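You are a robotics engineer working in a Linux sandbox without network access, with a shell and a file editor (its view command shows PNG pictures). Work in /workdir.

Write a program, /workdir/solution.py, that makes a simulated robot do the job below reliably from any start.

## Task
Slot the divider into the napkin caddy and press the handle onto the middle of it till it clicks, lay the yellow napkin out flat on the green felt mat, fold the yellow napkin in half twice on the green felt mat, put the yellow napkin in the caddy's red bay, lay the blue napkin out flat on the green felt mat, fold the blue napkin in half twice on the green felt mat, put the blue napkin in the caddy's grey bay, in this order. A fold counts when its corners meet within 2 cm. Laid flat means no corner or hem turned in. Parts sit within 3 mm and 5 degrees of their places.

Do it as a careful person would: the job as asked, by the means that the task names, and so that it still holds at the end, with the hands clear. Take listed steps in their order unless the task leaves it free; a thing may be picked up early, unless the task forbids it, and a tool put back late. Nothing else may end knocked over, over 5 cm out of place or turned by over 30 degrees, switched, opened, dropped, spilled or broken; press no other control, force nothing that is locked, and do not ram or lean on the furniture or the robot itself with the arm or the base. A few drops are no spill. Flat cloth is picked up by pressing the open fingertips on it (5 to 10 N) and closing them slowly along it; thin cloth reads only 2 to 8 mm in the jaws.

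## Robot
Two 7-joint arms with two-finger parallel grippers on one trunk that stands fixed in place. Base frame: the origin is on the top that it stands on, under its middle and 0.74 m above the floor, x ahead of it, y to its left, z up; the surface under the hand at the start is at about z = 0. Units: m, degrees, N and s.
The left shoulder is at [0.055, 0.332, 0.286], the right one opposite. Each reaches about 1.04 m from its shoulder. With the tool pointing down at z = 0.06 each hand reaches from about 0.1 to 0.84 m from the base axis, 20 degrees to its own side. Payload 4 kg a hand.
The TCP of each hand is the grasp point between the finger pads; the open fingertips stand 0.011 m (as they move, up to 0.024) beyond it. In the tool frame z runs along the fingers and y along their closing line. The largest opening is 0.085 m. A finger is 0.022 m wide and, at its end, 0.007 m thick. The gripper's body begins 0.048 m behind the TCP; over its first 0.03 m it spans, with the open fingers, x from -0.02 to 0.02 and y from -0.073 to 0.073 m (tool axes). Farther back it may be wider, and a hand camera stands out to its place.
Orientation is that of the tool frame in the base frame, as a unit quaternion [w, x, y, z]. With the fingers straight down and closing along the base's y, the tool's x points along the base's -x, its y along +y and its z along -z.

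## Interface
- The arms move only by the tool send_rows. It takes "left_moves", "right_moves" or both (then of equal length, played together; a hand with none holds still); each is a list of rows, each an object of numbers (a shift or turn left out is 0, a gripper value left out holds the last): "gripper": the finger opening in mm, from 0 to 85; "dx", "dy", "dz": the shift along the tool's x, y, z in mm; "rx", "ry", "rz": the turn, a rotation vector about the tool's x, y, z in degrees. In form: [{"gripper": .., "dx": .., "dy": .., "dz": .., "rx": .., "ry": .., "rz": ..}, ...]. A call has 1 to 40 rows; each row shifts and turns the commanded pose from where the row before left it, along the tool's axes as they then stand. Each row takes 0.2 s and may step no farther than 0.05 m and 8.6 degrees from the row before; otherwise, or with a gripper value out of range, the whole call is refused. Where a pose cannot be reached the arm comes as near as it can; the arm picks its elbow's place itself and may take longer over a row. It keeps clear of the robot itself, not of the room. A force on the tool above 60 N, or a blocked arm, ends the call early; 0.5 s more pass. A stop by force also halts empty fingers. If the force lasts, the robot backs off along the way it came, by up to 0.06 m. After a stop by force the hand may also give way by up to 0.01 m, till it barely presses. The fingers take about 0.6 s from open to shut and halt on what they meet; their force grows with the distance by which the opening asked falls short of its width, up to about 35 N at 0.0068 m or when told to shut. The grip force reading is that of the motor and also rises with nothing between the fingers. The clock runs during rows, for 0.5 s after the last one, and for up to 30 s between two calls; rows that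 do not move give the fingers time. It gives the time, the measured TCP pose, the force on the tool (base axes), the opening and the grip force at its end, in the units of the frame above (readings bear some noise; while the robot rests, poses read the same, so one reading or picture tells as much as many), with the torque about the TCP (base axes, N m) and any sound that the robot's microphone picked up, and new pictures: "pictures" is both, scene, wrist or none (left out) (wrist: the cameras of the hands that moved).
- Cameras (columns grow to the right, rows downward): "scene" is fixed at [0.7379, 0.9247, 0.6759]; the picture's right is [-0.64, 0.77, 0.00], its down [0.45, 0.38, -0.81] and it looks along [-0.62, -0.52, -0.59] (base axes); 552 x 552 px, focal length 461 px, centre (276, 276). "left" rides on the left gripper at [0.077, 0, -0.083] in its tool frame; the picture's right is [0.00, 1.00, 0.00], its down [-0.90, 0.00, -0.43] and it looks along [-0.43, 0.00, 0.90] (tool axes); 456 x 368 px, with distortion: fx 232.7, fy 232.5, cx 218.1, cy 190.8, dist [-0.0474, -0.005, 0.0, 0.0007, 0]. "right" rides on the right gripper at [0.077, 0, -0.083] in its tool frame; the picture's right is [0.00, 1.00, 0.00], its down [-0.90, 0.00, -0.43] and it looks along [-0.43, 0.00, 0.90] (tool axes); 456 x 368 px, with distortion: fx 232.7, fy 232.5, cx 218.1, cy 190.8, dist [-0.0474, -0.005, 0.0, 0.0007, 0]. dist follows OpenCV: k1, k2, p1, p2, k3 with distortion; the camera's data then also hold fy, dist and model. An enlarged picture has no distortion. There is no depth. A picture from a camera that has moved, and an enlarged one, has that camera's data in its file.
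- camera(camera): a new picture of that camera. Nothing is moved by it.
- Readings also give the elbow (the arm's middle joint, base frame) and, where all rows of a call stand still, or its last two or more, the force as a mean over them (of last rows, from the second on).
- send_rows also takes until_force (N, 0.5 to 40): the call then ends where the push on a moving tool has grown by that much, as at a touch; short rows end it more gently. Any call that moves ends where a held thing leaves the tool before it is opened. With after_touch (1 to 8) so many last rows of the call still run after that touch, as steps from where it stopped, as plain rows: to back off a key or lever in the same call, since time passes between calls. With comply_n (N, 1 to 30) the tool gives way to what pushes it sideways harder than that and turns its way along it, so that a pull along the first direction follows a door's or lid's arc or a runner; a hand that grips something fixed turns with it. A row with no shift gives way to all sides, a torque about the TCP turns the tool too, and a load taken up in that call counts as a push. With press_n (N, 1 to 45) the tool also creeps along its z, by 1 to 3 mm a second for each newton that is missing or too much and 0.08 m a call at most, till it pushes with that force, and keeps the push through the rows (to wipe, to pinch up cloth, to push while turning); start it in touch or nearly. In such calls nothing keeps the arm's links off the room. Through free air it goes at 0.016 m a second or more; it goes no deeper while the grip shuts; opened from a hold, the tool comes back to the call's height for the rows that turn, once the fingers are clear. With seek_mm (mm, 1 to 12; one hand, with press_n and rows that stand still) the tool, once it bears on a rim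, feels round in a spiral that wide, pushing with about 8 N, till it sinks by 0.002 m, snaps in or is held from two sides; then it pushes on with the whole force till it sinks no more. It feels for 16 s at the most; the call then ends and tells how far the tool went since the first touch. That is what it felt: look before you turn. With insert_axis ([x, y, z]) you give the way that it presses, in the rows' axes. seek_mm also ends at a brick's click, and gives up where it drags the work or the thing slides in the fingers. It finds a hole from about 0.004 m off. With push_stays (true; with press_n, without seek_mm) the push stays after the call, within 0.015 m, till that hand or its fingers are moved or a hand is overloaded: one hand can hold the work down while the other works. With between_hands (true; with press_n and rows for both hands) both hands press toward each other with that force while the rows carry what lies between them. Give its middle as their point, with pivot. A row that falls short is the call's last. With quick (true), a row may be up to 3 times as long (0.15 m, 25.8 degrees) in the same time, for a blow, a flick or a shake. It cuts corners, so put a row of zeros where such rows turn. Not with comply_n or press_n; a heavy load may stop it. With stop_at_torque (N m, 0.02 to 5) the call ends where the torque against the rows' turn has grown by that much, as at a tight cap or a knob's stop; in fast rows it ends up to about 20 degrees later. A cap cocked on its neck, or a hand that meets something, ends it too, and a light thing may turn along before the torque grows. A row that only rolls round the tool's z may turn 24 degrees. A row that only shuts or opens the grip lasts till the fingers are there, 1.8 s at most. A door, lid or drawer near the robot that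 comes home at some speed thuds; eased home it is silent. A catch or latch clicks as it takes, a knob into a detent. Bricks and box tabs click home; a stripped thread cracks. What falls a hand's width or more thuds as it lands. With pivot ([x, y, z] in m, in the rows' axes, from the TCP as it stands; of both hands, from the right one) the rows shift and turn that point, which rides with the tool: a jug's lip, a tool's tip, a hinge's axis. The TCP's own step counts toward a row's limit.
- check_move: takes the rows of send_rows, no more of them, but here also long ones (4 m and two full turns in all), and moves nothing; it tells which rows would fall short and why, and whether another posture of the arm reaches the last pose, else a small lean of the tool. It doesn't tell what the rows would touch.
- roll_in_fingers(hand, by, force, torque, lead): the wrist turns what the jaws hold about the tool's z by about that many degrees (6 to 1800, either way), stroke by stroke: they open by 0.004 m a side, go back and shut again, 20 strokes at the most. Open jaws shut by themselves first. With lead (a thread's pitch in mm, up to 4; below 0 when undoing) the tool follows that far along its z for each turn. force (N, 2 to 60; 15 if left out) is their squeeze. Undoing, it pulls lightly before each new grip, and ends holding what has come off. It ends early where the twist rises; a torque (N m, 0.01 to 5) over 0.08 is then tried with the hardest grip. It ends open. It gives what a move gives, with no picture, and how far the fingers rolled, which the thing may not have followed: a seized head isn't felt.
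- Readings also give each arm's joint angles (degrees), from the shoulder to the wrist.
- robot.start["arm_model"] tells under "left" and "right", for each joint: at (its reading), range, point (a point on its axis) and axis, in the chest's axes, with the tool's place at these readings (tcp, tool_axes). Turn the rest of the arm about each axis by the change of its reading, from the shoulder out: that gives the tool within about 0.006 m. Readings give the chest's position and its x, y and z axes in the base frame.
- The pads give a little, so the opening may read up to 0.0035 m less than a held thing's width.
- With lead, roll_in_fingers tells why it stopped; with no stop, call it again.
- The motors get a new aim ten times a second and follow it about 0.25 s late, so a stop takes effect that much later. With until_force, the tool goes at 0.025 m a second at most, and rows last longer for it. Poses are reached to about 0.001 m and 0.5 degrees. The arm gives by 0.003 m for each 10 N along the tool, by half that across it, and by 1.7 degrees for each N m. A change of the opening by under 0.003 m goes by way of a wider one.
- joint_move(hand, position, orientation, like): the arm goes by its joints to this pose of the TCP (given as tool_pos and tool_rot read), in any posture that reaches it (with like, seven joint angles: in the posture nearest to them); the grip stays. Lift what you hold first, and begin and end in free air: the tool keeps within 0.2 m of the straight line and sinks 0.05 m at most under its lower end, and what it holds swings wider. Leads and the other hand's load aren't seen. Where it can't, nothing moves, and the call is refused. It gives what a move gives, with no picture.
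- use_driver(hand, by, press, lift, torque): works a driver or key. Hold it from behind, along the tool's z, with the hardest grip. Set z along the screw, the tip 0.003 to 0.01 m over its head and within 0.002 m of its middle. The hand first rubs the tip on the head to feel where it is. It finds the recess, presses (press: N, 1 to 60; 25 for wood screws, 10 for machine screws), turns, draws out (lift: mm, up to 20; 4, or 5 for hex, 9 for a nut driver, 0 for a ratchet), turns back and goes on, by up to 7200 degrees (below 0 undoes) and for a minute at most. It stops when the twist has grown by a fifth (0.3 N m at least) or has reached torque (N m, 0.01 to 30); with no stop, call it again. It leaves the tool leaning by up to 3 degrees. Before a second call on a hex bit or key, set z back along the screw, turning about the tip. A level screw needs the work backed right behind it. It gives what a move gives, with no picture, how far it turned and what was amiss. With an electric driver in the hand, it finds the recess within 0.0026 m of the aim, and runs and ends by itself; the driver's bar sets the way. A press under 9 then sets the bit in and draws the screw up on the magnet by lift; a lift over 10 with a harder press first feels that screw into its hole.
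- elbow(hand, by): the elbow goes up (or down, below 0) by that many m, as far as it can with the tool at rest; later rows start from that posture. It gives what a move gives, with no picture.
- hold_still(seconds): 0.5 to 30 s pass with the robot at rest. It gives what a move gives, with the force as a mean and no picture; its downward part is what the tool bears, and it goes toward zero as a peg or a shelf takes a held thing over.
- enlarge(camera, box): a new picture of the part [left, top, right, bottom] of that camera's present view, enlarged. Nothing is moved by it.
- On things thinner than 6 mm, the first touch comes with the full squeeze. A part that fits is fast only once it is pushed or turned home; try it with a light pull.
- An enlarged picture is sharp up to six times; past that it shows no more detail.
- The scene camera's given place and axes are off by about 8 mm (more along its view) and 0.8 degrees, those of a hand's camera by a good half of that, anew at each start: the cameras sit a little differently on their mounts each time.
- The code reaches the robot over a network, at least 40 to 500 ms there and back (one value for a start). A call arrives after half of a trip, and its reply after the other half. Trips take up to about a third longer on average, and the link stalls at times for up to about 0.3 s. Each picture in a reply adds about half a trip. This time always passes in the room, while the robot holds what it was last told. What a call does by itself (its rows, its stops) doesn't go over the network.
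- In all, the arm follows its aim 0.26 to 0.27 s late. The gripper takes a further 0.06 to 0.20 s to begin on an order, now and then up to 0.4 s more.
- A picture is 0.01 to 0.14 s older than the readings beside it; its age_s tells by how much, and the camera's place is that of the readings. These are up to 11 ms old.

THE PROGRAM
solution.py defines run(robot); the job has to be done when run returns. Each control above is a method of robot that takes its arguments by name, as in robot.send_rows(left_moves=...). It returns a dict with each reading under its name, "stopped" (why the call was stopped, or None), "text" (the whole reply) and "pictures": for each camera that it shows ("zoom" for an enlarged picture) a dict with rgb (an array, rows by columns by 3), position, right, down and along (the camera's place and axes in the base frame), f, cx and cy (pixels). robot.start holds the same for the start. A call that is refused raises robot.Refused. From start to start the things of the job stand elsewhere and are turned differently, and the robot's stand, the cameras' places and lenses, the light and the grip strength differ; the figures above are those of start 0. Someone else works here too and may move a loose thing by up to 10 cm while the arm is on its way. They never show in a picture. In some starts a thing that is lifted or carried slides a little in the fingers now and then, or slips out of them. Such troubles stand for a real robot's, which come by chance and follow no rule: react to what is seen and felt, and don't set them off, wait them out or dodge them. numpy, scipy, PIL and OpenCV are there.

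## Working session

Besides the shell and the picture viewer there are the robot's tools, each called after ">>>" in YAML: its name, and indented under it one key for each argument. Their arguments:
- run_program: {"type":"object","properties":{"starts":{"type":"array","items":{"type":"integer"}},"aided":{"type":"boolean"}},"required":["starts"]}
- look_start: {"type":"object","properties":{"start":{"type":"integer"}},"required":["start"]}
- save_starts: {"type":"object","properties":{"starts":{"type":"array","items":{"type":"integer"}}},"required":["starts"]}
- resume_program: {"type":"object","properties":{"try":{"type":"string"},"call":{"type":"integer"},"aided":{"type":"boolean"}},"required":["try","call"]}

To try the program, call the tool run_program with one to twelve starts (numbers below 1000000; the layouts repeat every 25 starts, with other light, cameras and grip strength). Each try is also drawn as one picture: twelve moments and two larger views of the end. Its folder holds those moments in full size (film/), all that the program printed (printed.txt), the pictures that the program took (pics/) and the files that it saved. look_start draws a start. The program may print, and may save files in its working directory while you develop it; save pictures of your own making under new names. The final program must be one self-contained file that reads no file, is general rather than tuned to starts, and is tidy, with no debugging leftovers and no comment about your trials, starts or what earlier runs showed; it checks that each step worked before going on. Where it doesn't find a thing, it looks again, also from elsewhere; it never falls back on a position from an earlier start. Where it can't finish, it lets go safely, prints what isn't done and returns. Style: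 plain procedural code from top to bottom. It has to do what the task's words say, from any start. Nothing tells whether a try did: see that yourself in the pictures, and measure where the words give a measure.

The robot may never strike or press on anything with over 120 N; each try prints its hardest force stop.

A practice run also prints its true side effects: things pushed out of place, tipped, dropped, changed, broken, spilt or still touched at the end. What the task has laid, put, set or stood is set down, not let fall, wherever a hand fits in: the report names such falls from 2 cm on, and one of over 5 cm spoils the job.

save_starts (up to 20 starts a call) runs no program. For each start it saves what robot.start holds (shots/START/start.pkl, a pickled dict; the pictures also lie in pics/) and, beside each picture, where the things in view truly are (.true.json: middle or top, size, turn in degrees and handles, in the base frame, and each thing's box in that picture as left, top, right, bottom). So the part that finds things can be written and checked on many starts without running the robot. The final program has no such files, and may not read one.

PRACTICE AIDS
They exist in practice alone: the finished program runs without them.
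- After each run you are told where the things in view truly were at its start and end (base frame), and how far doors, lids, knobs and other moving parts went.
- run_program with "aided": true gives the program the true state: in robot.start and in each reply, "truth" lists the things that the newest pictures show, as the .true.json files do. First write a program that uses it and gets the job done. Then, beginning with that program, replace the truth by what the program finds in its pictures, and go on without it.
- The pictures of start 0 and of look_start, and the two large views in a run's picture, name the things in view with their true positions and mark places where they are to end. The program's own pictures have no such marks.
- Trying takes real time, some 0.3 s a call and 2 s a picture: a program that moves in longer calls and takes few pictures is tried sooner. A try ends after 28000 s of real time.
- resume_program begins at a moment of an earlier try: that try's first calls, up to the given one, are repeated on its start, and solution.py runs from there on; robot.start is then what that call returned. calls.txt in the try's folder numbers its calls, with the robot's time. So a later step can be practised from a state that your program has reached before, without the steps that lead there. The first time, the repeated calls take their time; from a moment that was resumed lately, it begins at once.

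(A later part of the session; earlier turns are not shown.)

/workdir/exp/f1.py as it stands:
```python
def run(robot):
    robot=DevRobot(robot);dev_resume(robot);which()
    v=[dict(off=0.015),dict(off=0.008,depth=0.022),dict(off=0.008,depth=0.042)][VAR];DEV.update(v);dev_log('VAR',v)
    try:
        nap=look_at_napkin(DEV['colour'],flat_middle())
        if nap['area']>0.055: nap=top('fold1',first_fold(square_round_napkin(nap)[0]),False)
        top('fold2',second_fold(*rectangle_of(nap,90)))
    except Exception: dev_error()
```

View /workdir/view/a.png

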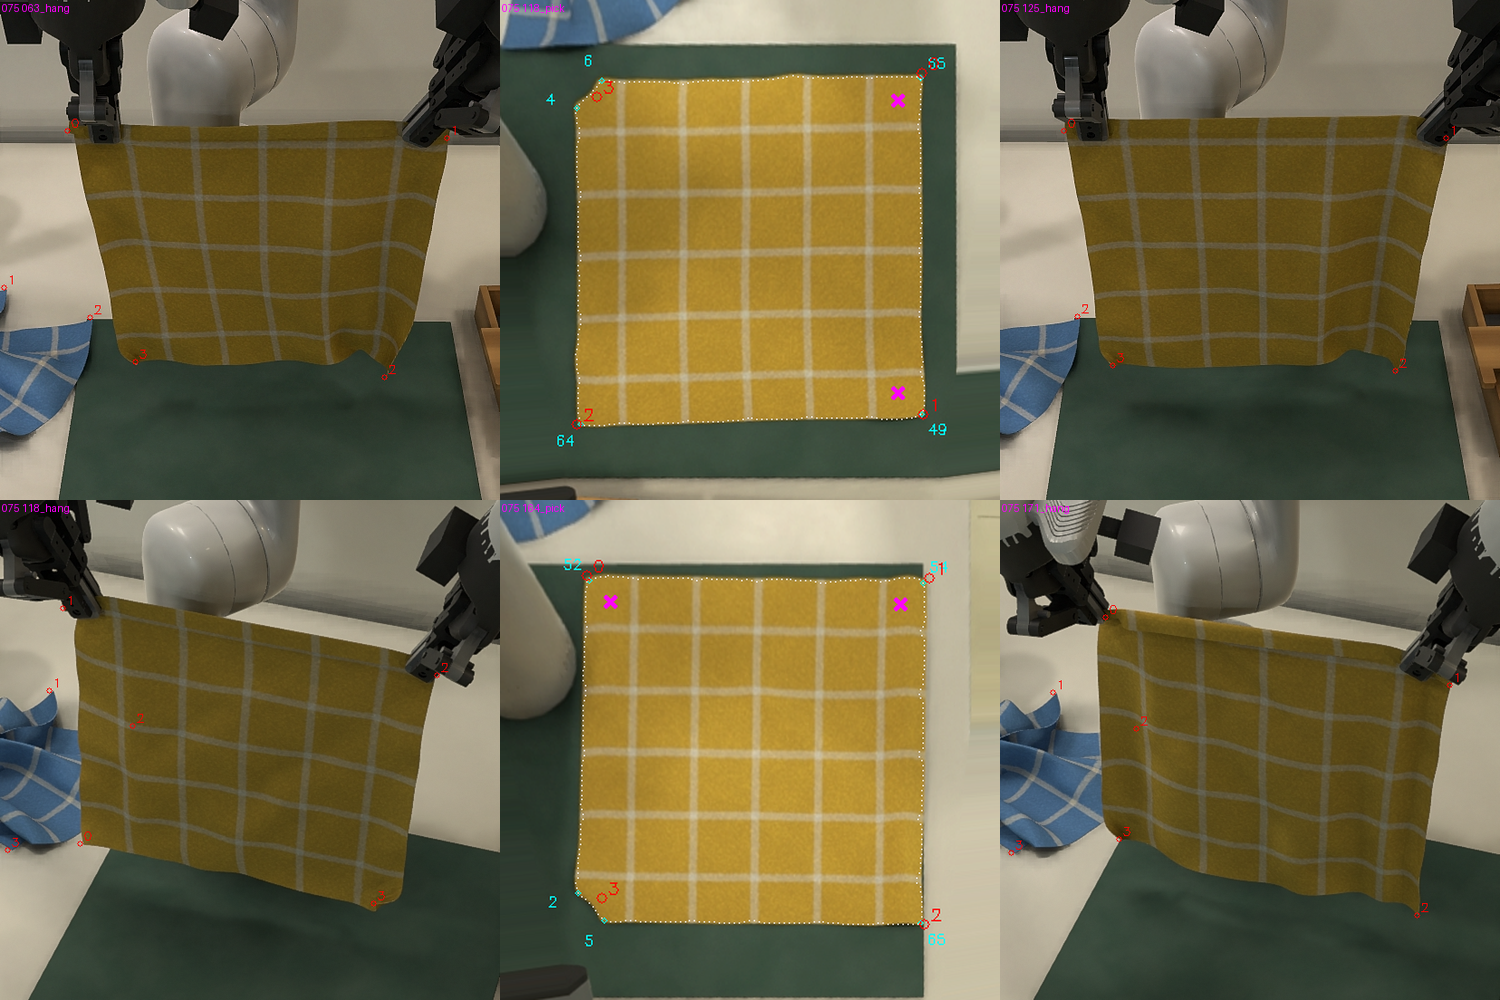

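```bash
cd /workdir && cat src/10_core.py; cat exp/go.py
```

```text
"""Assemble the napkin caddy, then spread, fold and stow the yellow and the blue napkin.

Lengths are in m and angles in degrees, in the robot's base frame. A hand's "stance" is
[x, y, z, yaw, lean_x, lean_y]: the place of its shut fingertips, the heading of its camera side,
and how far the fingers lean from straight down toward x and y. A "pose" is (TCP, rotation matrix).
"""
import cv2
import numpy as np
from scipy import ndimage
from scipy.optimize import least_squares
from scipy.spatial.transform import Rotation

HANDS = ("left", "right")
CAMERAS = ("left", "right", "scene")
OTHER = {"left": "right", "right": "left"}
UPPER_ARM, FOREARM, WRIST_TO_TCP, TCP_TO_TIP = 0.4208, 0.3143, 0.3095, 0.024
GIVE = np.array([0.00015, 0.00015, 0.0003])
CAMERA_AT = np.array([0.077, 0.0, -0.083])
CAMERA_AXES = np.array([[0, 1, 0], [-0.903, 0, -0.4296], [-0.4296, 0, 0.903]])
REST = {"left": np.array([0.2, 0.72, 0.22, 0, 0, 0]), "right": np.array([0.35, -0.1, 0.22, 60, 0, 0])}
# Balls that cover a hand: x, y, z in the tool frame, and radius.
HAND_BALLS = np.array([
    [0, 0, 0.005, 0.022], [0, 0.02, -0.02, 0.026], [0, -0.02, -0.02, 0.026],
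    [0, 0.042, -0.057, 0.028], [0, -0.042, -0.057, 0.028], [0, 0, -0.11, 0.046], [-0.032, 0, -0.09, 0.03],
    [0.079, 0, -0.089, 0.027], [0.06, 0.025, -0.14, 0.029], [0.06, -0.025, -0.14, 0.029],
    [0, 0, -0.16, 0.043], [0, 0, -0.21, 0.043], [0, 0, -0.26, 0.048], [0, 0, -0.31, 0.058]])
UP = np.array([0.0, 0.0, 1.0])
MAT_TOP = 0.003

# The robot, its last reply, the poses it was last told, and what has been measured so far.
STATE = {}


class Setback(Exception):
    """A step did not work out; the caller looks again or gives up."""


# ---------------------------------------------------------------- geometry

def unit(vector):
    return np.asarray(vector, float) / max(np.linalg.norm(vector), 1e-12)


def heading(vector):
    return float(np.degrees(np.arctan2(vector[1], vector[0])))


def toward(angle):
    return np.array([np.cos(np.radians(angle)), np.sin(np.radians(angle))])


def wrap(angle, period=360):
    return (angle + period / 2) % period - period / 2


def turn(axes, angles):
    return Rotation.from_euler(axes, angles, degrees=True).as_matrix()


def joined(pose, inner):
    """The pose that is given as inner in the axes of pose."""
    return pose[0] + pose[1] @ inner[0], pose[1] @ inner[1]


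def inverse(pose):
    return -pose[1].T @ pose[0], pose[1].T


def stance(xy, z, yaw, lean=(0, 0)):
    return np.array([xy[0], xy[1], z, yaw, lean[0], lean[1]], float)


def at_height(s, z):
    return np.r_[s[:2], z, s[3:]]


def pose_of(stances):
    s = np.asarray(stances, float)
    zero = np.zeros(s.shape[:-1])
    lean = Rotation.from_rotvec(np.stack([s[..., 5], -s[..., 4], zero], -1), degrees=True)
    yaw = Rotation.from_rotvec(np.stack([zero, zero, s[..., 3]], -1), degrees=True)
    rot = (lean * yaw).as_matrix() * [1, -1, -1]
    return s[..., :3] - TCP_TO_TIP * rot[..., 2], rot


def stance_of(pose):
    pos, rot = pose
    lean = unit(rot[:2, 2]) * np.degrees(np.arccos(np.clip(-rot[2, 2], -1, 1)))
    upright = Rotation.from_rotvec([-lean[1], lean[0], 0], degrees=True).as_matrix() @ rot
    return np.r_[pos + TCP_TO_TIP * rot[:, 2], heading(upright[:, 0]), lean]


def drawn_back(s, by):
    """A stance shifted back along the fingers."""
    return np.r_[s[:3] - by * pose_of(s)[1][:, 2], s[3:]]


# ---------------------------------------------------------------- model of the arms

def solve_arm(hand, pos, rot):
    """Elbow-up joint angles (without the third joint), elbows and wrists for arrays of poses."""
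    shoulder = STATE["shoulder"][hand]
    wrist = pos - WRIST_TO_TCP * rot[:, :, 2]
    w = wrist - shoulder
    azimuth = np.arctan2(w[:, 1], w[:, 0])
    bend = np.arccos(np.clip(((w ** 2).sum(1) - UPPER_ARM ** 2 - FOREARM ** 2) / (2 * UPPER_ARM * FOREARM), -1, 1))
    pitch = (np.arctan2(np.hypot(w[:, 0], w[:, 1]), w[:, 2])
             - np.arctan2(FOREARM * np.sin(bend), UPPER_ARM + FOREARM * np.cos(bend)))
    elbow = shoulder + UPPER_ARM * np.c_[np.sin(pitch) * np.cos(azimuth), np.sin(pitch) * np.sin(azimuth), np.cos(pitch)]
    m = Rotation.from_euler("ZY", np.c_[azimuth, pitch + bend]).inv().as_matrix() @ rot * [-1, -1, 1]
    joints = np.c_[azimuth, pitch, bend, np.arctan2(m[:, 1, 2], m[:, 0, 2]),
                   np.arccos(np.clip(m[:, 2, 2], -1, 1)), np.arctan2(m[:, 2, 1], -m[:, 2, 0])]
    return np.degrees(joints), elbow, wrist


def poses_of_joints(hand, joints):
    upper = turn("ZY", joints[:, :2])
    fore = turn("ZY", np.c_[joints[:, 0], joints[:, 1] + joints[:, 2]])
    rot = fore @ turn("ZYZ", joints[:, 3:]) * [-1, -1, 1]
    reach = UPPER_ARM * upper[:, :, 2] + FOREARM * fore[:, :, 2] + WRIST_TO_TCP * rot[:, :, 2]
    return STATE["shoulder"][hand] + reach, rot


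def joints_at(hand, pose):
    return solve_arm(hand, pose[0][None], pose[1][None])[0][0]


def distance_to(points, boxes):
    return np.min([np.ones(points.shape[:-1])] + [np.linalg.norm(np.maximum(np.abs((points - middle) @ axes) - half, 0), axis=-1)
                                                  for middle, axes, half in boxes], 0)


def clearance(points):
    """How far points are from the caddy and what stands in it."""
    return distance_to(points, STATE["obstacles"])


def arm_body(hand, pos, rot):
    """For arrays of poses: the balls that cover the arm (centres, radii), its ease, and its joint angles.

    Ease is the least margin to a joint's end, the robot's columns, the table and the caddy:
    below 0 a pose is out of the question, from 1 on it is comfortable.
    """
    pos, rot = np.reshape(pos, (-1, 3)), np.reshape(rot, (-1, 3, 3))
    q, elbow, wrist = solve_arm(hand, pos, rot)
    shoulder = STATE["shoulder"][hand]
    grip = pos[:, None] + np.einsum("nij,kj->nki", rot, HAND_BALLS[:, :3])
    links = [wrist + (elbow - wrist) * k for k in (0.2, 0.4, 0.6, 0.8, 1)]
    links += [elbow + (shoulder - elbow) * k for k in (0.2, 0.4, 0.6, 0.8)]
    centres = np.concatenate([grip, np.stack(links, 1)], 1)
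    radii = np.r_[HAND_BALLS[:, 3], 0.05, 0.05, 0.05, 0.058, 0.068, 0.058, 0.055, 0.055, 0.06]
    outer, size = centres[:, :-5], radii[:-5]
    posts = [(s[:2], low, high, r) for s in STATE["shoulder"].values() for low, high, r in ((0, 0.3, 0.047), (0.27, 0.3, 0.066))]
    posts += [((0, 0), 0, 0.09, 0.05), ((-0.01, 0), 0, 2, 0.035)]
    gap, wide = np.full(len(pos), 1.0), size + 0.008 * (np.arange(len(size)) < 5)
    for xy, low, high, radius in posts:
        beyond = outer[..., 2] - np.clip(outer[..., 2], low, high)
        gap = np.minimum(gap, (np.hypot(np.linalg.norm(outer[..., :2] - xy, axis=2), beyond) - wide - radius).min(1))
    over_table = np.linalg.norm(np.maximum(outer[..., ::2] - (STATE["front"], 0), 0), axis=-1)
    room = (np.minimum(over_table, clearance(outer)) - size)[:, 3:].min(1)
    ease = np.min([(q[:, 1] - 2) / 5, (143 - q[:, 2]) / 6, (q[:, 2] - 18) / 20, (135 - abs(q[:, 3])) / 40, (q[:, 4] - 5) / 14,
                   (113 - q[:, 4]) / 10, (168 - abs(q[:, 5])) / 25, (165 - abs(q[:, 0])) / 10,
                   (np.linalg.norm((wrist - shoulder)[:, :2], axis=1) - 0.14) / 0.06,
                   (gap - 0.014) / 0.016, (room - 0.002) / 0.01], 0)
    return centres, radii, ease, q


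def gap_between(body, other):
    return (np.linalg.norm(body[0][:, :, None] - other[0][:, None], axis=3) - body[1][:, None] - other[1]).min((1, 2))


def ease_of(tracks):
    """The least ease along tracks of poses that are played together; a hand without a track holds still."""
    bodies = {hand: arm_body(hand, *tracks.get(hand, STATE["aim"][hand])) for hand in HANDS}
    if any(np.abs(np.diff(bodies[hand][3], axis=0)).max(initial=0) > 90 for hand in tracks):
        return -1.0
    margins = [bodies[hand][2] for hand in tracks] + [(gap_between(*bodies.values()) - 0.008) / 0.025]
    # A track may begin in a tight spot as long as it gets no tighter.
    return min(m.min() if m[0] > 0.1 or len(m) == 1 else m.min() - m[0] + 0.1 for m in margins)


# ---------------------------------------------------------------- moving

def measured(hand):
    w, x, y, z = STATE["reply"][hand + "_tool_rot"]
    return np.array(STATE["reply"][hand + "_tool_pos"]), Rotation.from_quat([x, y, z, w]).as_matrix()


def opening(hand):
    return STATE["reply"][hand + "_grip_width"]


def force_on(hand):
    return np.array(STATE["reply"].get(hand + "_mean force", STATE["reply"][hand + "_contact_force"]))


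def present(hand, near_yaw=0.0):
    s = stance_of(STATE["aim"][hand])
    s[3] = near_yaw + wrap(s[3] - near_yaw)
    return s


def send(rows, **options):
    """Send rows ({hand: list}). After a stop or a press, the hands' aims are where they have got to."""
    STATE["reply"] = STATE["robot"].send_rows(**{hand + "_moves": rows[hand] for hand in rows}, **options)
    STATE["heard"] += str(STATE["reply"].get("heard", ""))
    STATE["grip"].update({hand: row["gripper"] for hand in rows for row in rows[hand] if "gripper" in row})
    if STATE["reply"]["stopped"] or "press_n" in options:
        for hand in rows:
            pos, rot = measured(hand)
            STATE["aim"][hand] = pos - rot @ (GIVE * (STATE["reply"][hand + "_contact_force"] @ rot)), rot
    return STATE["reply"]["stopped"]


def set_grip(hands, mm, wait=1):
    send({hand: [{"gripper": float(mm)}] + [{"dz": 0.0}] * wait for hand in hands})


def pause(hands, count=3):
    send({hand: [{"dz": 0.0}] * count for hand in hands})


def play(tracks, step=0.04, grip=None, settle=2, **options):
    """Follow finely sampled tracks of poses, easing in and out. Gives True if a touch ended the move.

    grip is an opening in mm, or a first and a last one.
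    """
    cost = np.max([np.maximum(np.linalg.norm(np.diff(pos, axis=0), axis=1) / step,
                              Rotation.from_matrix(rot[:-1].transpose(0, 2, 1) @ rot[1:]).magnitude() / np.radians(7.5))
                   for pos, rot in tracks.values()], 0)
    progress = np.r_[0, np.cumsum(cost + 1e-9)]
    ramp = [0.25, 0.6] if step > 0.006 else []
    speeds = np.array(ramp + [1.0] * int(max(1, np.ceil(progress[-1] - 2 * sum(ramp)))) + ramp[::-1])
    marks = np.interp(np.cumsum(speeds) / speeds.sum() * progress[-1], progress, np.arange(len(progress)))
    rows = {}
    for hand, (pos, rot) in tracks.items():
        p, r = STATE["aim"][hand]
        rows[hand] = []
        for mark in marks:
            i = min(int(mark), len(pos) - 2)
            p_next = pos[i] + (mark - i) * (pos[i + 1] - pos[i])
            r_next = rot[i] @ (Rotation.from_matrix(rot[i].T @ rot[i + 1]) ** (mark - i)).as_matrix()
            change = np.r_[r.T @ (p_next - p) * 1000, Rotation.from_matrix(r.T @ r_next).as_rotvec(degrees=True)]
            rows[hand].append(dict(zip(("dx", "dy", "dz", "rx", "ry", "rz"), change.tolist())))
            if grip is not None:
                rows[hand][-1]["gripper"] = round(float(np.interp(mark, (0, len(pos) - 1), np.resize(grip, 2))), 1)
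            p, r = p_next, r_next
        rows[hand] += [{"dz": 0.0}] * settle
    for first in range(0, len(marks) + settle, 40):
        stopped = send({hand: rows[hand][first:first + 40] for hand in rows}, **options)
        if stopped and "until_force" in options and "as much as was asked" in stopped:
            return True
        if stopped and "left the tool" in stopped and all(STATE["grip"][hand] > 0 for hand in tracks):
            # Cloth that only lay against the open fingers has come away from them.
            done = sum(np.linalg.norm(pos[:-1] - STATE["aim"][hand][0], axis=1) for hand, (pos, _) in tracks.items()).argmin()
            return play({hand: (pos[done:], rot[done:]) for hand, (pos, rot) in tracks.items()}, step, None, settle, **options)
        if stopped:
            raise Setback(stopped)
    for hand, (pos, rot) in tracks.items():
        if np.linalg.norm(measured(hand)[0] - pos[-1]) > (0.012 if settle else 0.025):
            STATE["aim"].update({moved: measured(moved) for moved in tracks})
            raise Setback(f"the {hand} hand fell short of its aim")
        p, r = measured(hand)
        trust = 0.3 if settle else 0.0
        STATE["aim"][hand] = pos[-1] + trust * (p - pos[-1]), rot[-1] @ (Rotation.from_matrix(rot[-1].T @ r) ** trust).as_matrix()
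    return False


def track_through(stances, samples=12):
    stances = np.array(stances)
    marks = np.linspace(0, len(stances) - 1, samples * (len(stances) - 1) + 1)
    return pose_of(np.stack([np.interp(marks, np.arange(len(stances)), column) for column in stances.T], 1))


def move(ways, **options):
    """Go in straight lines through stances ({hand: list}), both hands in step."""
    tracks = {hand: track_through([present(hand, way[0][3]), *way]) for hand, way in ways.items()}
    if ease_of(tracks) < -0.25:
        raise Setback("no clear way for the arms")
    return play(tracks, **options)


def shift(hands, offset, **options):
    return move({hand: [present(hand) + np.r_[offset, 0, 0, 0]] for hand in hands}, **options)


def travel(goals, **options):
    """Bring hands to stances through free air, by the joints, on a way that keeps the arms apart."""
    now = {hand: joints_at(hand, STATE["aim"][hand]) for hand in goals}
    end = {hand: joints_at(hand, pose_of(goals[hand])) for hand in goals}
    floor = {hand: min(present(hand)[2], goals[hand][2], 0.11) - 0.012 for hand in goals}
    routes = {}
    for hand in goals:
        a, b, rest = now[hand], end[hand], joints_at(hand, pose_of(REST[hand]))
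        a_high, b_high = (joints_at(hand, pose_of(at_height(s, max(s[2], 0.17)))) for s in (present(hand), goals[hand]))
        routes[hand] = []
        for way in ([a, b], [a, a_high, b_high, b], [a, rest, rest, b]):
            for timing in ((0, 1), (0, 0.55), (0.45, 1)):
                marks = np.interp(np.linspace(0, 1, 97), timing, (0, len(way) - 1))
                track = poses_of_joints(hand, np.stack([np.interp(marks, range(len(way)), j) for j in np.array(way).T], 1))
                tips = track[0] + TCP_TO_TIP * track[1][:, :, 2]
                if tips[:, 2].min() > floor[hand] and clearance(tips).min() > min(0.025, *(0.7 * clearance(tips[[0, -1]]))):
                    routes[hand].append(track)
    best, best_ease = None, 0.0
    for choice in sorted(np.ndindex(*[len(r) for r in routes.values()]), key=sum):
        tracks = {hand: routes[hand][i] for hand, i in zip(routes, choice)}
        ease = min(ease_of(tracks), 0.6)
        if ease > best_ease + (0.1 if best else 0):
            best, best_ease = tracks, ease
        if best_ease >= 0.5:
            break
    if best is None:
        raise Setback("no clear way for the arms")
    play(best, **options)
    for hand in goals:
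        if np.linalg.norm(STATE["reply"][hand + "_elbow"] - solve_arm(hand, *best[hand])[1][-1]) > 0.11:
            STATE["reply"] = STATE["robot"].elbow(hand=hand, by=0.15)


def easiest(hand, stances, costs, other=None):
    """The stance that is cheapest and comfortable, with the other hand where it is or at the given stance."""
    body = arm_body(hand, *pose_of(stances))
    other_pose = STATE["aim"][OTHER[hand]] if other is None else pose_of(other)
    ease = np.minimum(body[2], (gap_between(body, arm_body(OTHER[hand], *other_pose)) - 0.008) / 0.025)
    way = np.abs(body[3] - joints_at(hand, STATE["aim"][hand])).max(1)
    total = np.where(ease > 0.1, np.array(costs) + 2 * np.maximum(1 - ease, 0) + way / 300, np.inf)
    if not np.isfinite(total.min()):
        raise Setback(f"out of the {hand} hand's reach")
    return np.array(stances[int(total.argmin())])


def variants(wanted, slack):
    """Stances near a wanted one, with their departures from it and what these cost.

    slack tells how many degrees matter little: of twist, of lean about the closing line, and of lean along it.
    """
    steps = [np.linspace(-2, 2, count) if amount else [0] for amount, count in zip(slack, (5, 11, 7))]
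    units = np.array(np.meshgrid(*steps)).reshape(3, -1).T
    away = units * slack
    yaw = wanted[3] + away[:, 0]
    lean = wanted[4:] + away[:, 1:2] * toward(yaw).T + away[:, 2:] * toward(yaw + 90).T
    stances = np.c_[np.tile(wanted[:3], (len(away), 1)), yaw, lean]
    if wanted[2] <= MAT_TOP:
        # On the table it is the fingertips' lower edge, not their middle, that has to be at the place.
        across = pose_of(stances)[1][:, :, 0]
        stances[:, :3] += 0.009 * np.clip(across[:, 2:] / 0.17, -1, 1) * across
    return stances, away, (units ** 2).sum(1)


def cheapest_chain(stages, extra):
    """One variant from each stage, so that their costs and the changes between them add up to the least."""
    total, pointers = stages[0]["cost"] + extra[0], []
    for stage, more in zip(stages[1:], extra[1:]):
        through = total[:, None] + stage["change"]
        pointers.append(through.argmin(0))
        total = through.min(0) + stage["cost"] + more
    chain = [int(total.argmin())]
    for pointer in pointers[::-1]:
        chain.insert(0, int(pointer[chain[0]]))
    return chain, total.min()


def fit_ways(wanted, slacks, flips=(0, 180)):
    """Twist and lean the wanted stances ({hand: list}) till the arms can pass through them in step.

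    A flip turns a hand about its fingers for the whole way; a hand without stances is at rest.
    Gives the cost and the ways, or (inf, None).
    """
    def strain(ease):
        return 3 * np.clip(1 - ease, 0, 1) ** 2 + 30 * np.maximum(0.2 - ease, 0)

    def stages_of(hand, flip):
        stages = []
        for s, slack in zip(wanted[hand], slacks):
            stances, away, cost = variants(s + [0, 0, 0, flip, 0, 0], slack)
            centres, radii, ease, joints = arm_body(hand, *pose_of(stances))
            for body in resting:
                ease = np.minimum(ease, (gap_between((centres, radii), body) - 0.008) / 0.025)
            keep = ease >= min(0, ease.max())
            stage = {"stances": stances[keep], "away": away[keep], "joints": joints[keep], "body": (centres[keep], radii),
                     "cost": (cost + strain(ease))[keep]}
            if stages:
                stage["change"] = (((stages[-1]["away"][:, None] - stage["away"]) / 25) ** 2).sum(2) + (
                    np.abs(stages[-1]["joints"][:, None] - stage["joints"]).max(2) / 70) ** 4
            stages.append(stage)
        return stages

    resting = [arm_body(hand, *pose_of(REST[hand])) for hand in HANDS if hand not in wanted]
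    options = {hand: [stages_of(hand, flip) for flip in flips] for hand in wanted}
    best = np.inf, None
    for choice in np.ndindex(*[len(flips)] * len(wanted)):
        stages = {hand: options[hand][i] for hand, i in zip(wanted, choice)}
        chains = {hand: cheapest_chain(stages[hand], [0] * len(slacks)) for hand in wanted}
        if sum(cost for _, cost in chains.values()) > best[0]:
            continue
        for hand, weight in zip(HANDS * 3, (0.03, 0.1, 0.3, 1, 1, 1)) if len(wanted) == 2 else ():
            others = [(stage["body"][0][i:i + 1], stage["body"][1]) for stage, i in zip(stages[OTHER[hand]], chains[OTHER[hand]][0])]
            chains[hand] = cheapest_chain(stages[hand], [weight * strain((gap_between(stage["body"], other) - 0.008) / 0.025)
                                                         for stage, other in zip(stages[hand], others)])
        ways = {hand: [stage["stances"][i] for stage, i in zip(stages[hand], chains[hand][0])] for hand in wanted}
        cost = sum(cost for _, cost in chains.values())
        bodies = [arm_body(hand, *track_through(way, 6)) for hand, way in ways.items()]
        if cost < best[0] and min(body[2].min() for body in bodies) > -0.1 and gap_between(*bodies, *resting).min() > 0.008:
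            best = cost, ways
    return best


def run(robot):
    robot=DevRobot(robot);dev_resume(robot)
    colour='blue' if 'memory blue' in STATE else 'yellow';DEV['until']=robot.start['t']+30
    try: fold_and_stow(colour);dev_mark('stowed')
    except Exception: dev_error()
```

```bash
cd /workdir && cat tools/f3.py tools/f1.py; python3 tools/f3.py 072 073 074 075; python3 tools/f1.py 074;  python3 tools/f1.py 075
```

```text
import sys,re,glob,pickle,numpy as np
for run in sys.argv[1:]:
  for r in sorted(glob.glob('/workdir/runs/%s*'%run)):
    flats=[int(f.split('/')[-1].split('_')[0]) for f in glob.glob(r+'/d/*_flat.png')];o=None;s=''
    for l in open(r+'/log.txt'):
        m=re.match(r'\[(\d+) \d+s\] TRUTH  (\w+ napkin) (\[\[.*?\]\])',l)
        if m:
            c=np.array(eval(m.group(3)))*1000
            if int(m.group(1)) in flats:
                k=np.argsort(-c[:,1]);L,R=(sorted(p,key=lambda k:c[k,0]) for p in (k[:2],k[2:]));o=[L[0],L[1],R[1],R[0]]
        m=re.search(r'NOTE (F2|PU|BAY)',l)
        if m and o:
            d=c[o]-c[o[2]]*[1,1,0]
            if m.group(1)=='BAY': d=np.c_[d[:,1],-d[:,0],d[:,2]]
            if m.group(1)=='F2': s+='\n%s '%r[-3:]
            s+=m.group(1)+' '+' '.join('%3d,%3d,%3d'%tuple(p) for p in d[[0,1,3]])+' z%3d | '%d[2,2]
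    print(s,end='')
import sys,re,glob,pickle,numpy as np
for r in sorted(glob.glob('/workdir/runs/%s*'%sys.argv[1])):
    t=open(r+'/log.txt').read()
    looks={int(m.group(1)):(m.group(2),np.array(eval(m.group(3)))*1000) for m in re.finditer(r'\[(\d+) \d+s\] TRUTH  (\w+ napkin) (\[\[.*?\]\])',t)}
    ms=list(re.finditer(r'NOTE F(\d)@(\d+)',t));flats=[int(f.split('/')[-1].split('_')[0]) for f in glob.glob(r+'/d/*_flat.png')]
    for m,m2 in zip(ms,ms[1:]+[None]):
        n=int(m.group(2))
        if m.group(1)!='1' or not [f for f in flats if f<n]: continue
        name,c=looks[n];c0=np.array(pickle.load(open(glob.glob(r+'/v/%03d_*'%max(f for f in flats if f<n))[0],'rb'))['truth'][name]['own_corners'])
        o=np.argsort(-c0[:,1]);L,R=(sorted(p,key=lambda k:c0[k,0]) for p in (o[:2],o[2:]))
        s='%s:%s %s F1 top-bot edge %3d,%3d far %3d,%3d'%(r[-3:],n,name[0],*(c[L[0]]-c[L[1]])[:2],*(c[R[0]]-c[R[1]])[:2])
        if m2 and m2.group(1)=='2':
            c=looks[int(m2.group(2))][1];c=c[[L[0],L[1],R[1],R[0]]];s+=' F2 %s'%(' '.join('%3d,%3d'%tuple(p[:2]-c[2:,:2].mean(0)) for p in c))+' max %d'%max(np.linalg.norm(a-b) for a in c for b in c)
        print(s[:48]+" L0=%d R0=%d"%(L[0],R[0])+s[48:])

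616 F2   3,-10,  5   4,-16,  5  -5,  3,  5 z  5 | PU   4, -8,-19   4,-13,-21  -3,  2,-15 z-19 | BAY   4, -8,  9   5, -9,  8  -5,  0,  7 z  7 | 
701 F2   2, -9, 17   3,-17,  6  -6,  3,  4 z  4 | PU   9, -9, -5   5,-15,-10  -5,  2, -5 z -9 | BAY   6,-11, 18   6,-13,  8  -5,  4,  7 z  9 | 
702 F2  -3, -1,  6  -2, -8,  6  -8, -3,  4 z  5 | PU  -1, -1,-14  -1, -6,-16  -7, -2,-12 z-17 | BAY   1, -5, 10   2, -8,  9  -7, -4,  8 z  9 | 
703 F2   1,  0,  4   6,-13,  5  -6,  1,  4 z  4 | PU   4, -3,-12   6,-13,-13  -7, -1,-10 z-12 | BAY   3, -5,  8   6,-13,  8  -6,  2,  8 z  7 | 
704 F2   1, 22,  9   6, 13, 17   1, 32,  4 z  4 | PU   5, 16,-13  13,  9,-11   1, 26,-17 z-16 | BAY  -4, 18, 10   4,  9, 17  -4, 25,  7 z  7 | 
707 F2  -3,  3,  4   6, -3,  7  -1,  2,  4 z  4 | PU   0,  1,-21   5, -2,-30  -1,  3,-27 z-29 | BAY  -8,  7, 12  -1,  4, 11 -10,  6,  7 z  7 | 
709 F2  -4,  9,  8   3, -2,  4  -7,  5,  4 z  3 | PU   6, 10,-10   2, -2,-21  -4,  9,-15 z-21 | BAY  -9, 13, 12   0,  2,  7 -11, 10,  7 z  7 | 
713 F2   0, -3,  8   4,-19,  5  -7,  0,  4 z  5 | PU   5, -3, -8   7,-18,-11  -6,  0, -9 z-13 | BAY  -2,  1, 22   4,-14, 20 -43,-39,  7 z  7 | 
713 F2   8,143,  5 -10,125,  5 -36,  7,  4 z  4 | 
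718 F2  -3, -3,  6   0,-16,  9  -8, -1,  4 z  5 | PU   1, -4, -7   6,-15, -8  -7, -2, -7 z-12 | BAY   1, -5, 11   4,-14, 12  -8, -1,  7 z  7 | 
806 F2  -8,  1, 12  -7, -9,  5 -15,  4,  4 z  4 | PU   9,  1,-19  -1, -8,-26 -12,  6,-19 z-35 | BAY   2, -5, 25   0, -8, 10 -15,  3,  7 z  7 | 
812 F2  -6, -1, 16  -1, -7,  8  -8, -1,  4 z  4 | PU   5,  0,-10   3, -6,-19 -13, -1,-20 z-23 | BAY  -6, -5, 18   0, -8,  9  -8, -2,  7 z  7 | 
814 F2  -9,  2,  6  -4, -8,  7 -13,  3,  4 z  4 | PU   7,  3,-41   6, -4,-45 -10,  5,-29 z-50 | BAY  28,-10,  8  22, -7,  7 -22,  5,  7 z  7 | 
814 F2 125,203,  4 114, 55,  5  74,131,  5 z  4 | 
815 F2  -7,  5,  4   0, -4,  6  -1,  3,  4 z  4 | PU   4,  4,-10   6, -3,-18   0,  3,-21 z-22 | BAY  -8,  3,  9   1, -3,  9  -6,  1,  7 z  7 | 
817 F2  -6, 14, 11  -7, 13,  8 -21, 14,  4 z  4 | PU  -2, 14,  0  -3, 14, -2 -20, 15, -1 z-11 | BAY  -6, 13, 17  -4, 13, 11 -22, 15,  7 z  7 | 
819 F2  -9,  6,  6  -2,-11,  7 -10,  3,  4 z  4 | PU  -3,  5, -7  -1,-10,-13  -9,  3,-14 z-18 | BAY  -8,  4, 11  -2, -9, 11 -10,  2,  7 z  7 | 
820 F2  -9,  0, 15  -6, -5,  5 -12,  4,  4 z  4 | PU   0, -1,  3  -3, -5, -7  -9,  2, -4 z-11 | BAY  -7, -2, 18  -4, -5,  8 -10,  4,  7 z  7 | 
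822 F2  -3,  4,  4   5, -9, 10  -2,  2,  4 z  4 | PU  10,  5,-21  13, -6,-29   0,  4,-31 z-32 | BAY   5,  5, 21   9,-12, 13  -4, -2,  8 z  7 | 
823 F2 -12, 10,  6  -7,  1,  6  -9, 10,  4 z  3 | 
900 F2  -7,  7, 10  -6,  2,  9 -17,  7,  4 z  7 | PU  -2,  7, -4  -3,  3, -5 -20,  8,-12 z-15 | BAY  -7,  6, 15  -6,  4, 14 -17,  9,  7 z 11 | 
902 F2 -11,  5, 17 -11, -1, 15 -18,  1, 13 z 12 | PU  -8,  5,  0 -10,  1, -1 -13,  2, -2 z -8 | BAY -11,  4, 11 -11,  1, 10 -12,  3,  8 z  9 | 
903 F2  -8,  7, 11  -4,  2,  8  -8,  2,  4 z  4 | PU   0,  8,  2   3,  2, -3  -4,  2, -9 z-15 | BAY  -9, 11, 14  -3,  4, 12  -9,  5,  7 z  7 | 
905 F2  -4,  1,  5  -2, -8,  5 -11,  1,  4 z  4 | PU  -2,  2, -3  -1, -7, -3 -11,  2, -1 z -4 | BAY  -5,  0,  8  -2, -8,  8 -15,  0,  7 z  7 | 
908 F2  -1, 15,  4  -3,  5, 10 -12, 25,  4 z  4 | PU   4, 17,-15   5,  6, -9  -9, 31, -7 z-20 | BAY  -3, 16,  7  -2,  8, 11 -22, 32,  7 z  7 | 
911 F2 -12, 22,  6  -8,  8, 11 -13, 16,  4 z 10 | PU  -7, 24, -1  -2,  9, -6 -15, 16,-13 z-19 | BAY -17, 21,  8  -5,  8, 14 -18, 15,  7 z 13 | 
911 F2 -17,262,  2   2,186,  4   7,-10,  4 z  4 | 
921 F2  -6, 13,  4 -11, 12,  4 -25, 12,  4 z  4 | PU  -3, 13, -2  -8, 12, -1 -23, 13,  0 z -9 | BAY  -6, 14,  7  -9, 14,  7 -23, 14,  7 z  7 | 
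924 F2  -2,  2, 13   0, -8, 14  -5, -1,  4 z  4 | PU  -1,  2,  5   1, -7,  5  -6,  0, -4 z -5 | BAY  -3,  2, 17  -2, -6, 17  -6,  2,  7 z  7 | 
929 F2   0, -2,  7  -4, -4,  5 -14,  5,  4 z  4 | PU   4, -2,-20  -2, -2,-21 -15,  8,-15 z-24 | BAY   0, -1, 11  -2, -1,  8 -17, 10,  7 z  7 | 
932 F2  -6,  0,  6  -7, -1,  5 -11,  3,  4 z  3 | PU  -4,  1, -2  -6,  1, -4 -14,  7, -3 z -9 | BAY  -8,  2, 11  -9,  2,  8 -19,  8,  7 z  7 | 
938 F2  -4,  1,  7   3,-12,  6   1,  3,  4 z  6 | PU   1,  2,-12   2,-11,-23  -8,  4,-27 z-20 | BAY  -5,  8, 13  -1, -2,  8  -5,-14,  7 z  7 | 
939 F2  -3,  0,  7  -6, -3,  6 -12,  3,  5 z  4 | 
940 F2  -2,  7,  7   4,  0,  9   0,  2,  4 z  7 | PU   4,  7, -2   8,  0, -8  -6,  3,-15 z-13 | BAY  -6,  6, 10   2,  2, 11 -10,  2,  7 z  9 | 
942 F2  -2,  2,  7   7, -6,  6   2,  2,  4 z  5 | PU   2,  1,  1   7, -6,  1  -6,  5,  0 z  1 | BAY  -2,  1, 10   8, -5,  7 -141,-22,  9 z  7 | 
942 F2 -14,235,  6 -49, 82,  6 -105,169,  5 z  4 | 
944 F2  -7,  7,  4   2, -5,  9   2,  2,  5 z  7 | PU  -6,  7, -3   2, -5, -6  -2,  2,-11 z -5 | BAY -10,  7,  8  -1, -3, 11  -2,  3,  7 z 10 | 
945 F2  -2, -5, 16  -1, -6,  5 -12,  3,  4 z  4 | PU   5, -3, -3  -1, -6,-13 -13,  7, -6 z-16 | BAY  -5, -5, 20  -4, -5,  8 -19,  6,  7 z  7 | 900:166 y F1 top-bot edge   4,  9 far   8,  1 F2 L0=0 R0=3   1,  3   2, -1   8, -3  -8,  3 max 18
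902:116 y F1 top-bot edge   5,  3 far   8,  0 F2 L0=2 R0=3  -2,  4  -2, -1   9,  0  -9,  0 max 18
903:112 y F1 top-bot edge   3,  3 far   5, -2 F2 L0=3 R0=0  -4,  6   0,  1   4, -1  -4,  1 max 12
905:122 y F1 top-bot edge   3,  8 far   8,  1 F2 L0=2 R0=3   1,  0   3, -8   5,  0  -5,  0 max 12
908:140 y F1 top-bot edge  -1, 13 far  -3,  1 F2 L0=1 R0=2   5,  2   3, -7   6,-12  -6, 12 max 27
909:138 y F1 top-bot edge  -7, 74 far -23, 23 L0=3 R0=2
911:125 y F1 top-bot edge   1, 12 far   2,  2 F2 L0=3 R0=0  -5, 14  -1,  0   6, -8  -6,  8 max 25
921:116 y F1 top-bot edge   8,  0 far  10,  4 F2 L0=2 R0=1   6,  7   1,  6  12, -6 -12,  6 max 27
924:120 y F1 top-bot edge   3,  8 far   4,  1 F2 L0=0 R0=1   0,  2   2, -7   2,  0  -2,  0 max 13
929:112 y F1 top-bot edge   8,  0 far  12,  2 F2 L0=2 R0=1   7, -4   3, -6   7, -2  -7,  2 max 15
932:133 y F1 top-bot edge   9,  1 far   6,  1 F2 L0=2 R0=1   0, -1  -1, -2   5, -1  -5,  1 max 11
938:99 y F1 top-bot edge   6, 13 far  -4,  3 F2  L0=3 R0=2 -4,  0   2,-13   0, -1   0,  1 max 15
939:130 y F1 top-bot edge   4,  3 far   7,  1 F2 L0=0 R0=1   3, -1   0, -4   6, -1  -6,  1 max 12
940:128 y F1 top-bot edge  -1,  7 far   0, -2 F2 L0=3 R0=0  -2,  6   4, -1   0, -1   0,  1 max 9
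942:99 y F1 top-bot edge  -7,  8 far  -7, -5 F2  L0=3 R0=0 -3,  1   6, -7  -1, -1   1,  1 max 12
944:104 y F1 top-bot edge  -2, 15 far  -6, -1 F2 L0=3 R0=0  -8,  6   1, -6  -1, -1   1,  1 max 15
945:138 y F1 top-bot edge  18,  3 far   9,  0 F2 L0=2 R0=1   4, -6   5, -7   6, -1  -6,  1 max 17
```

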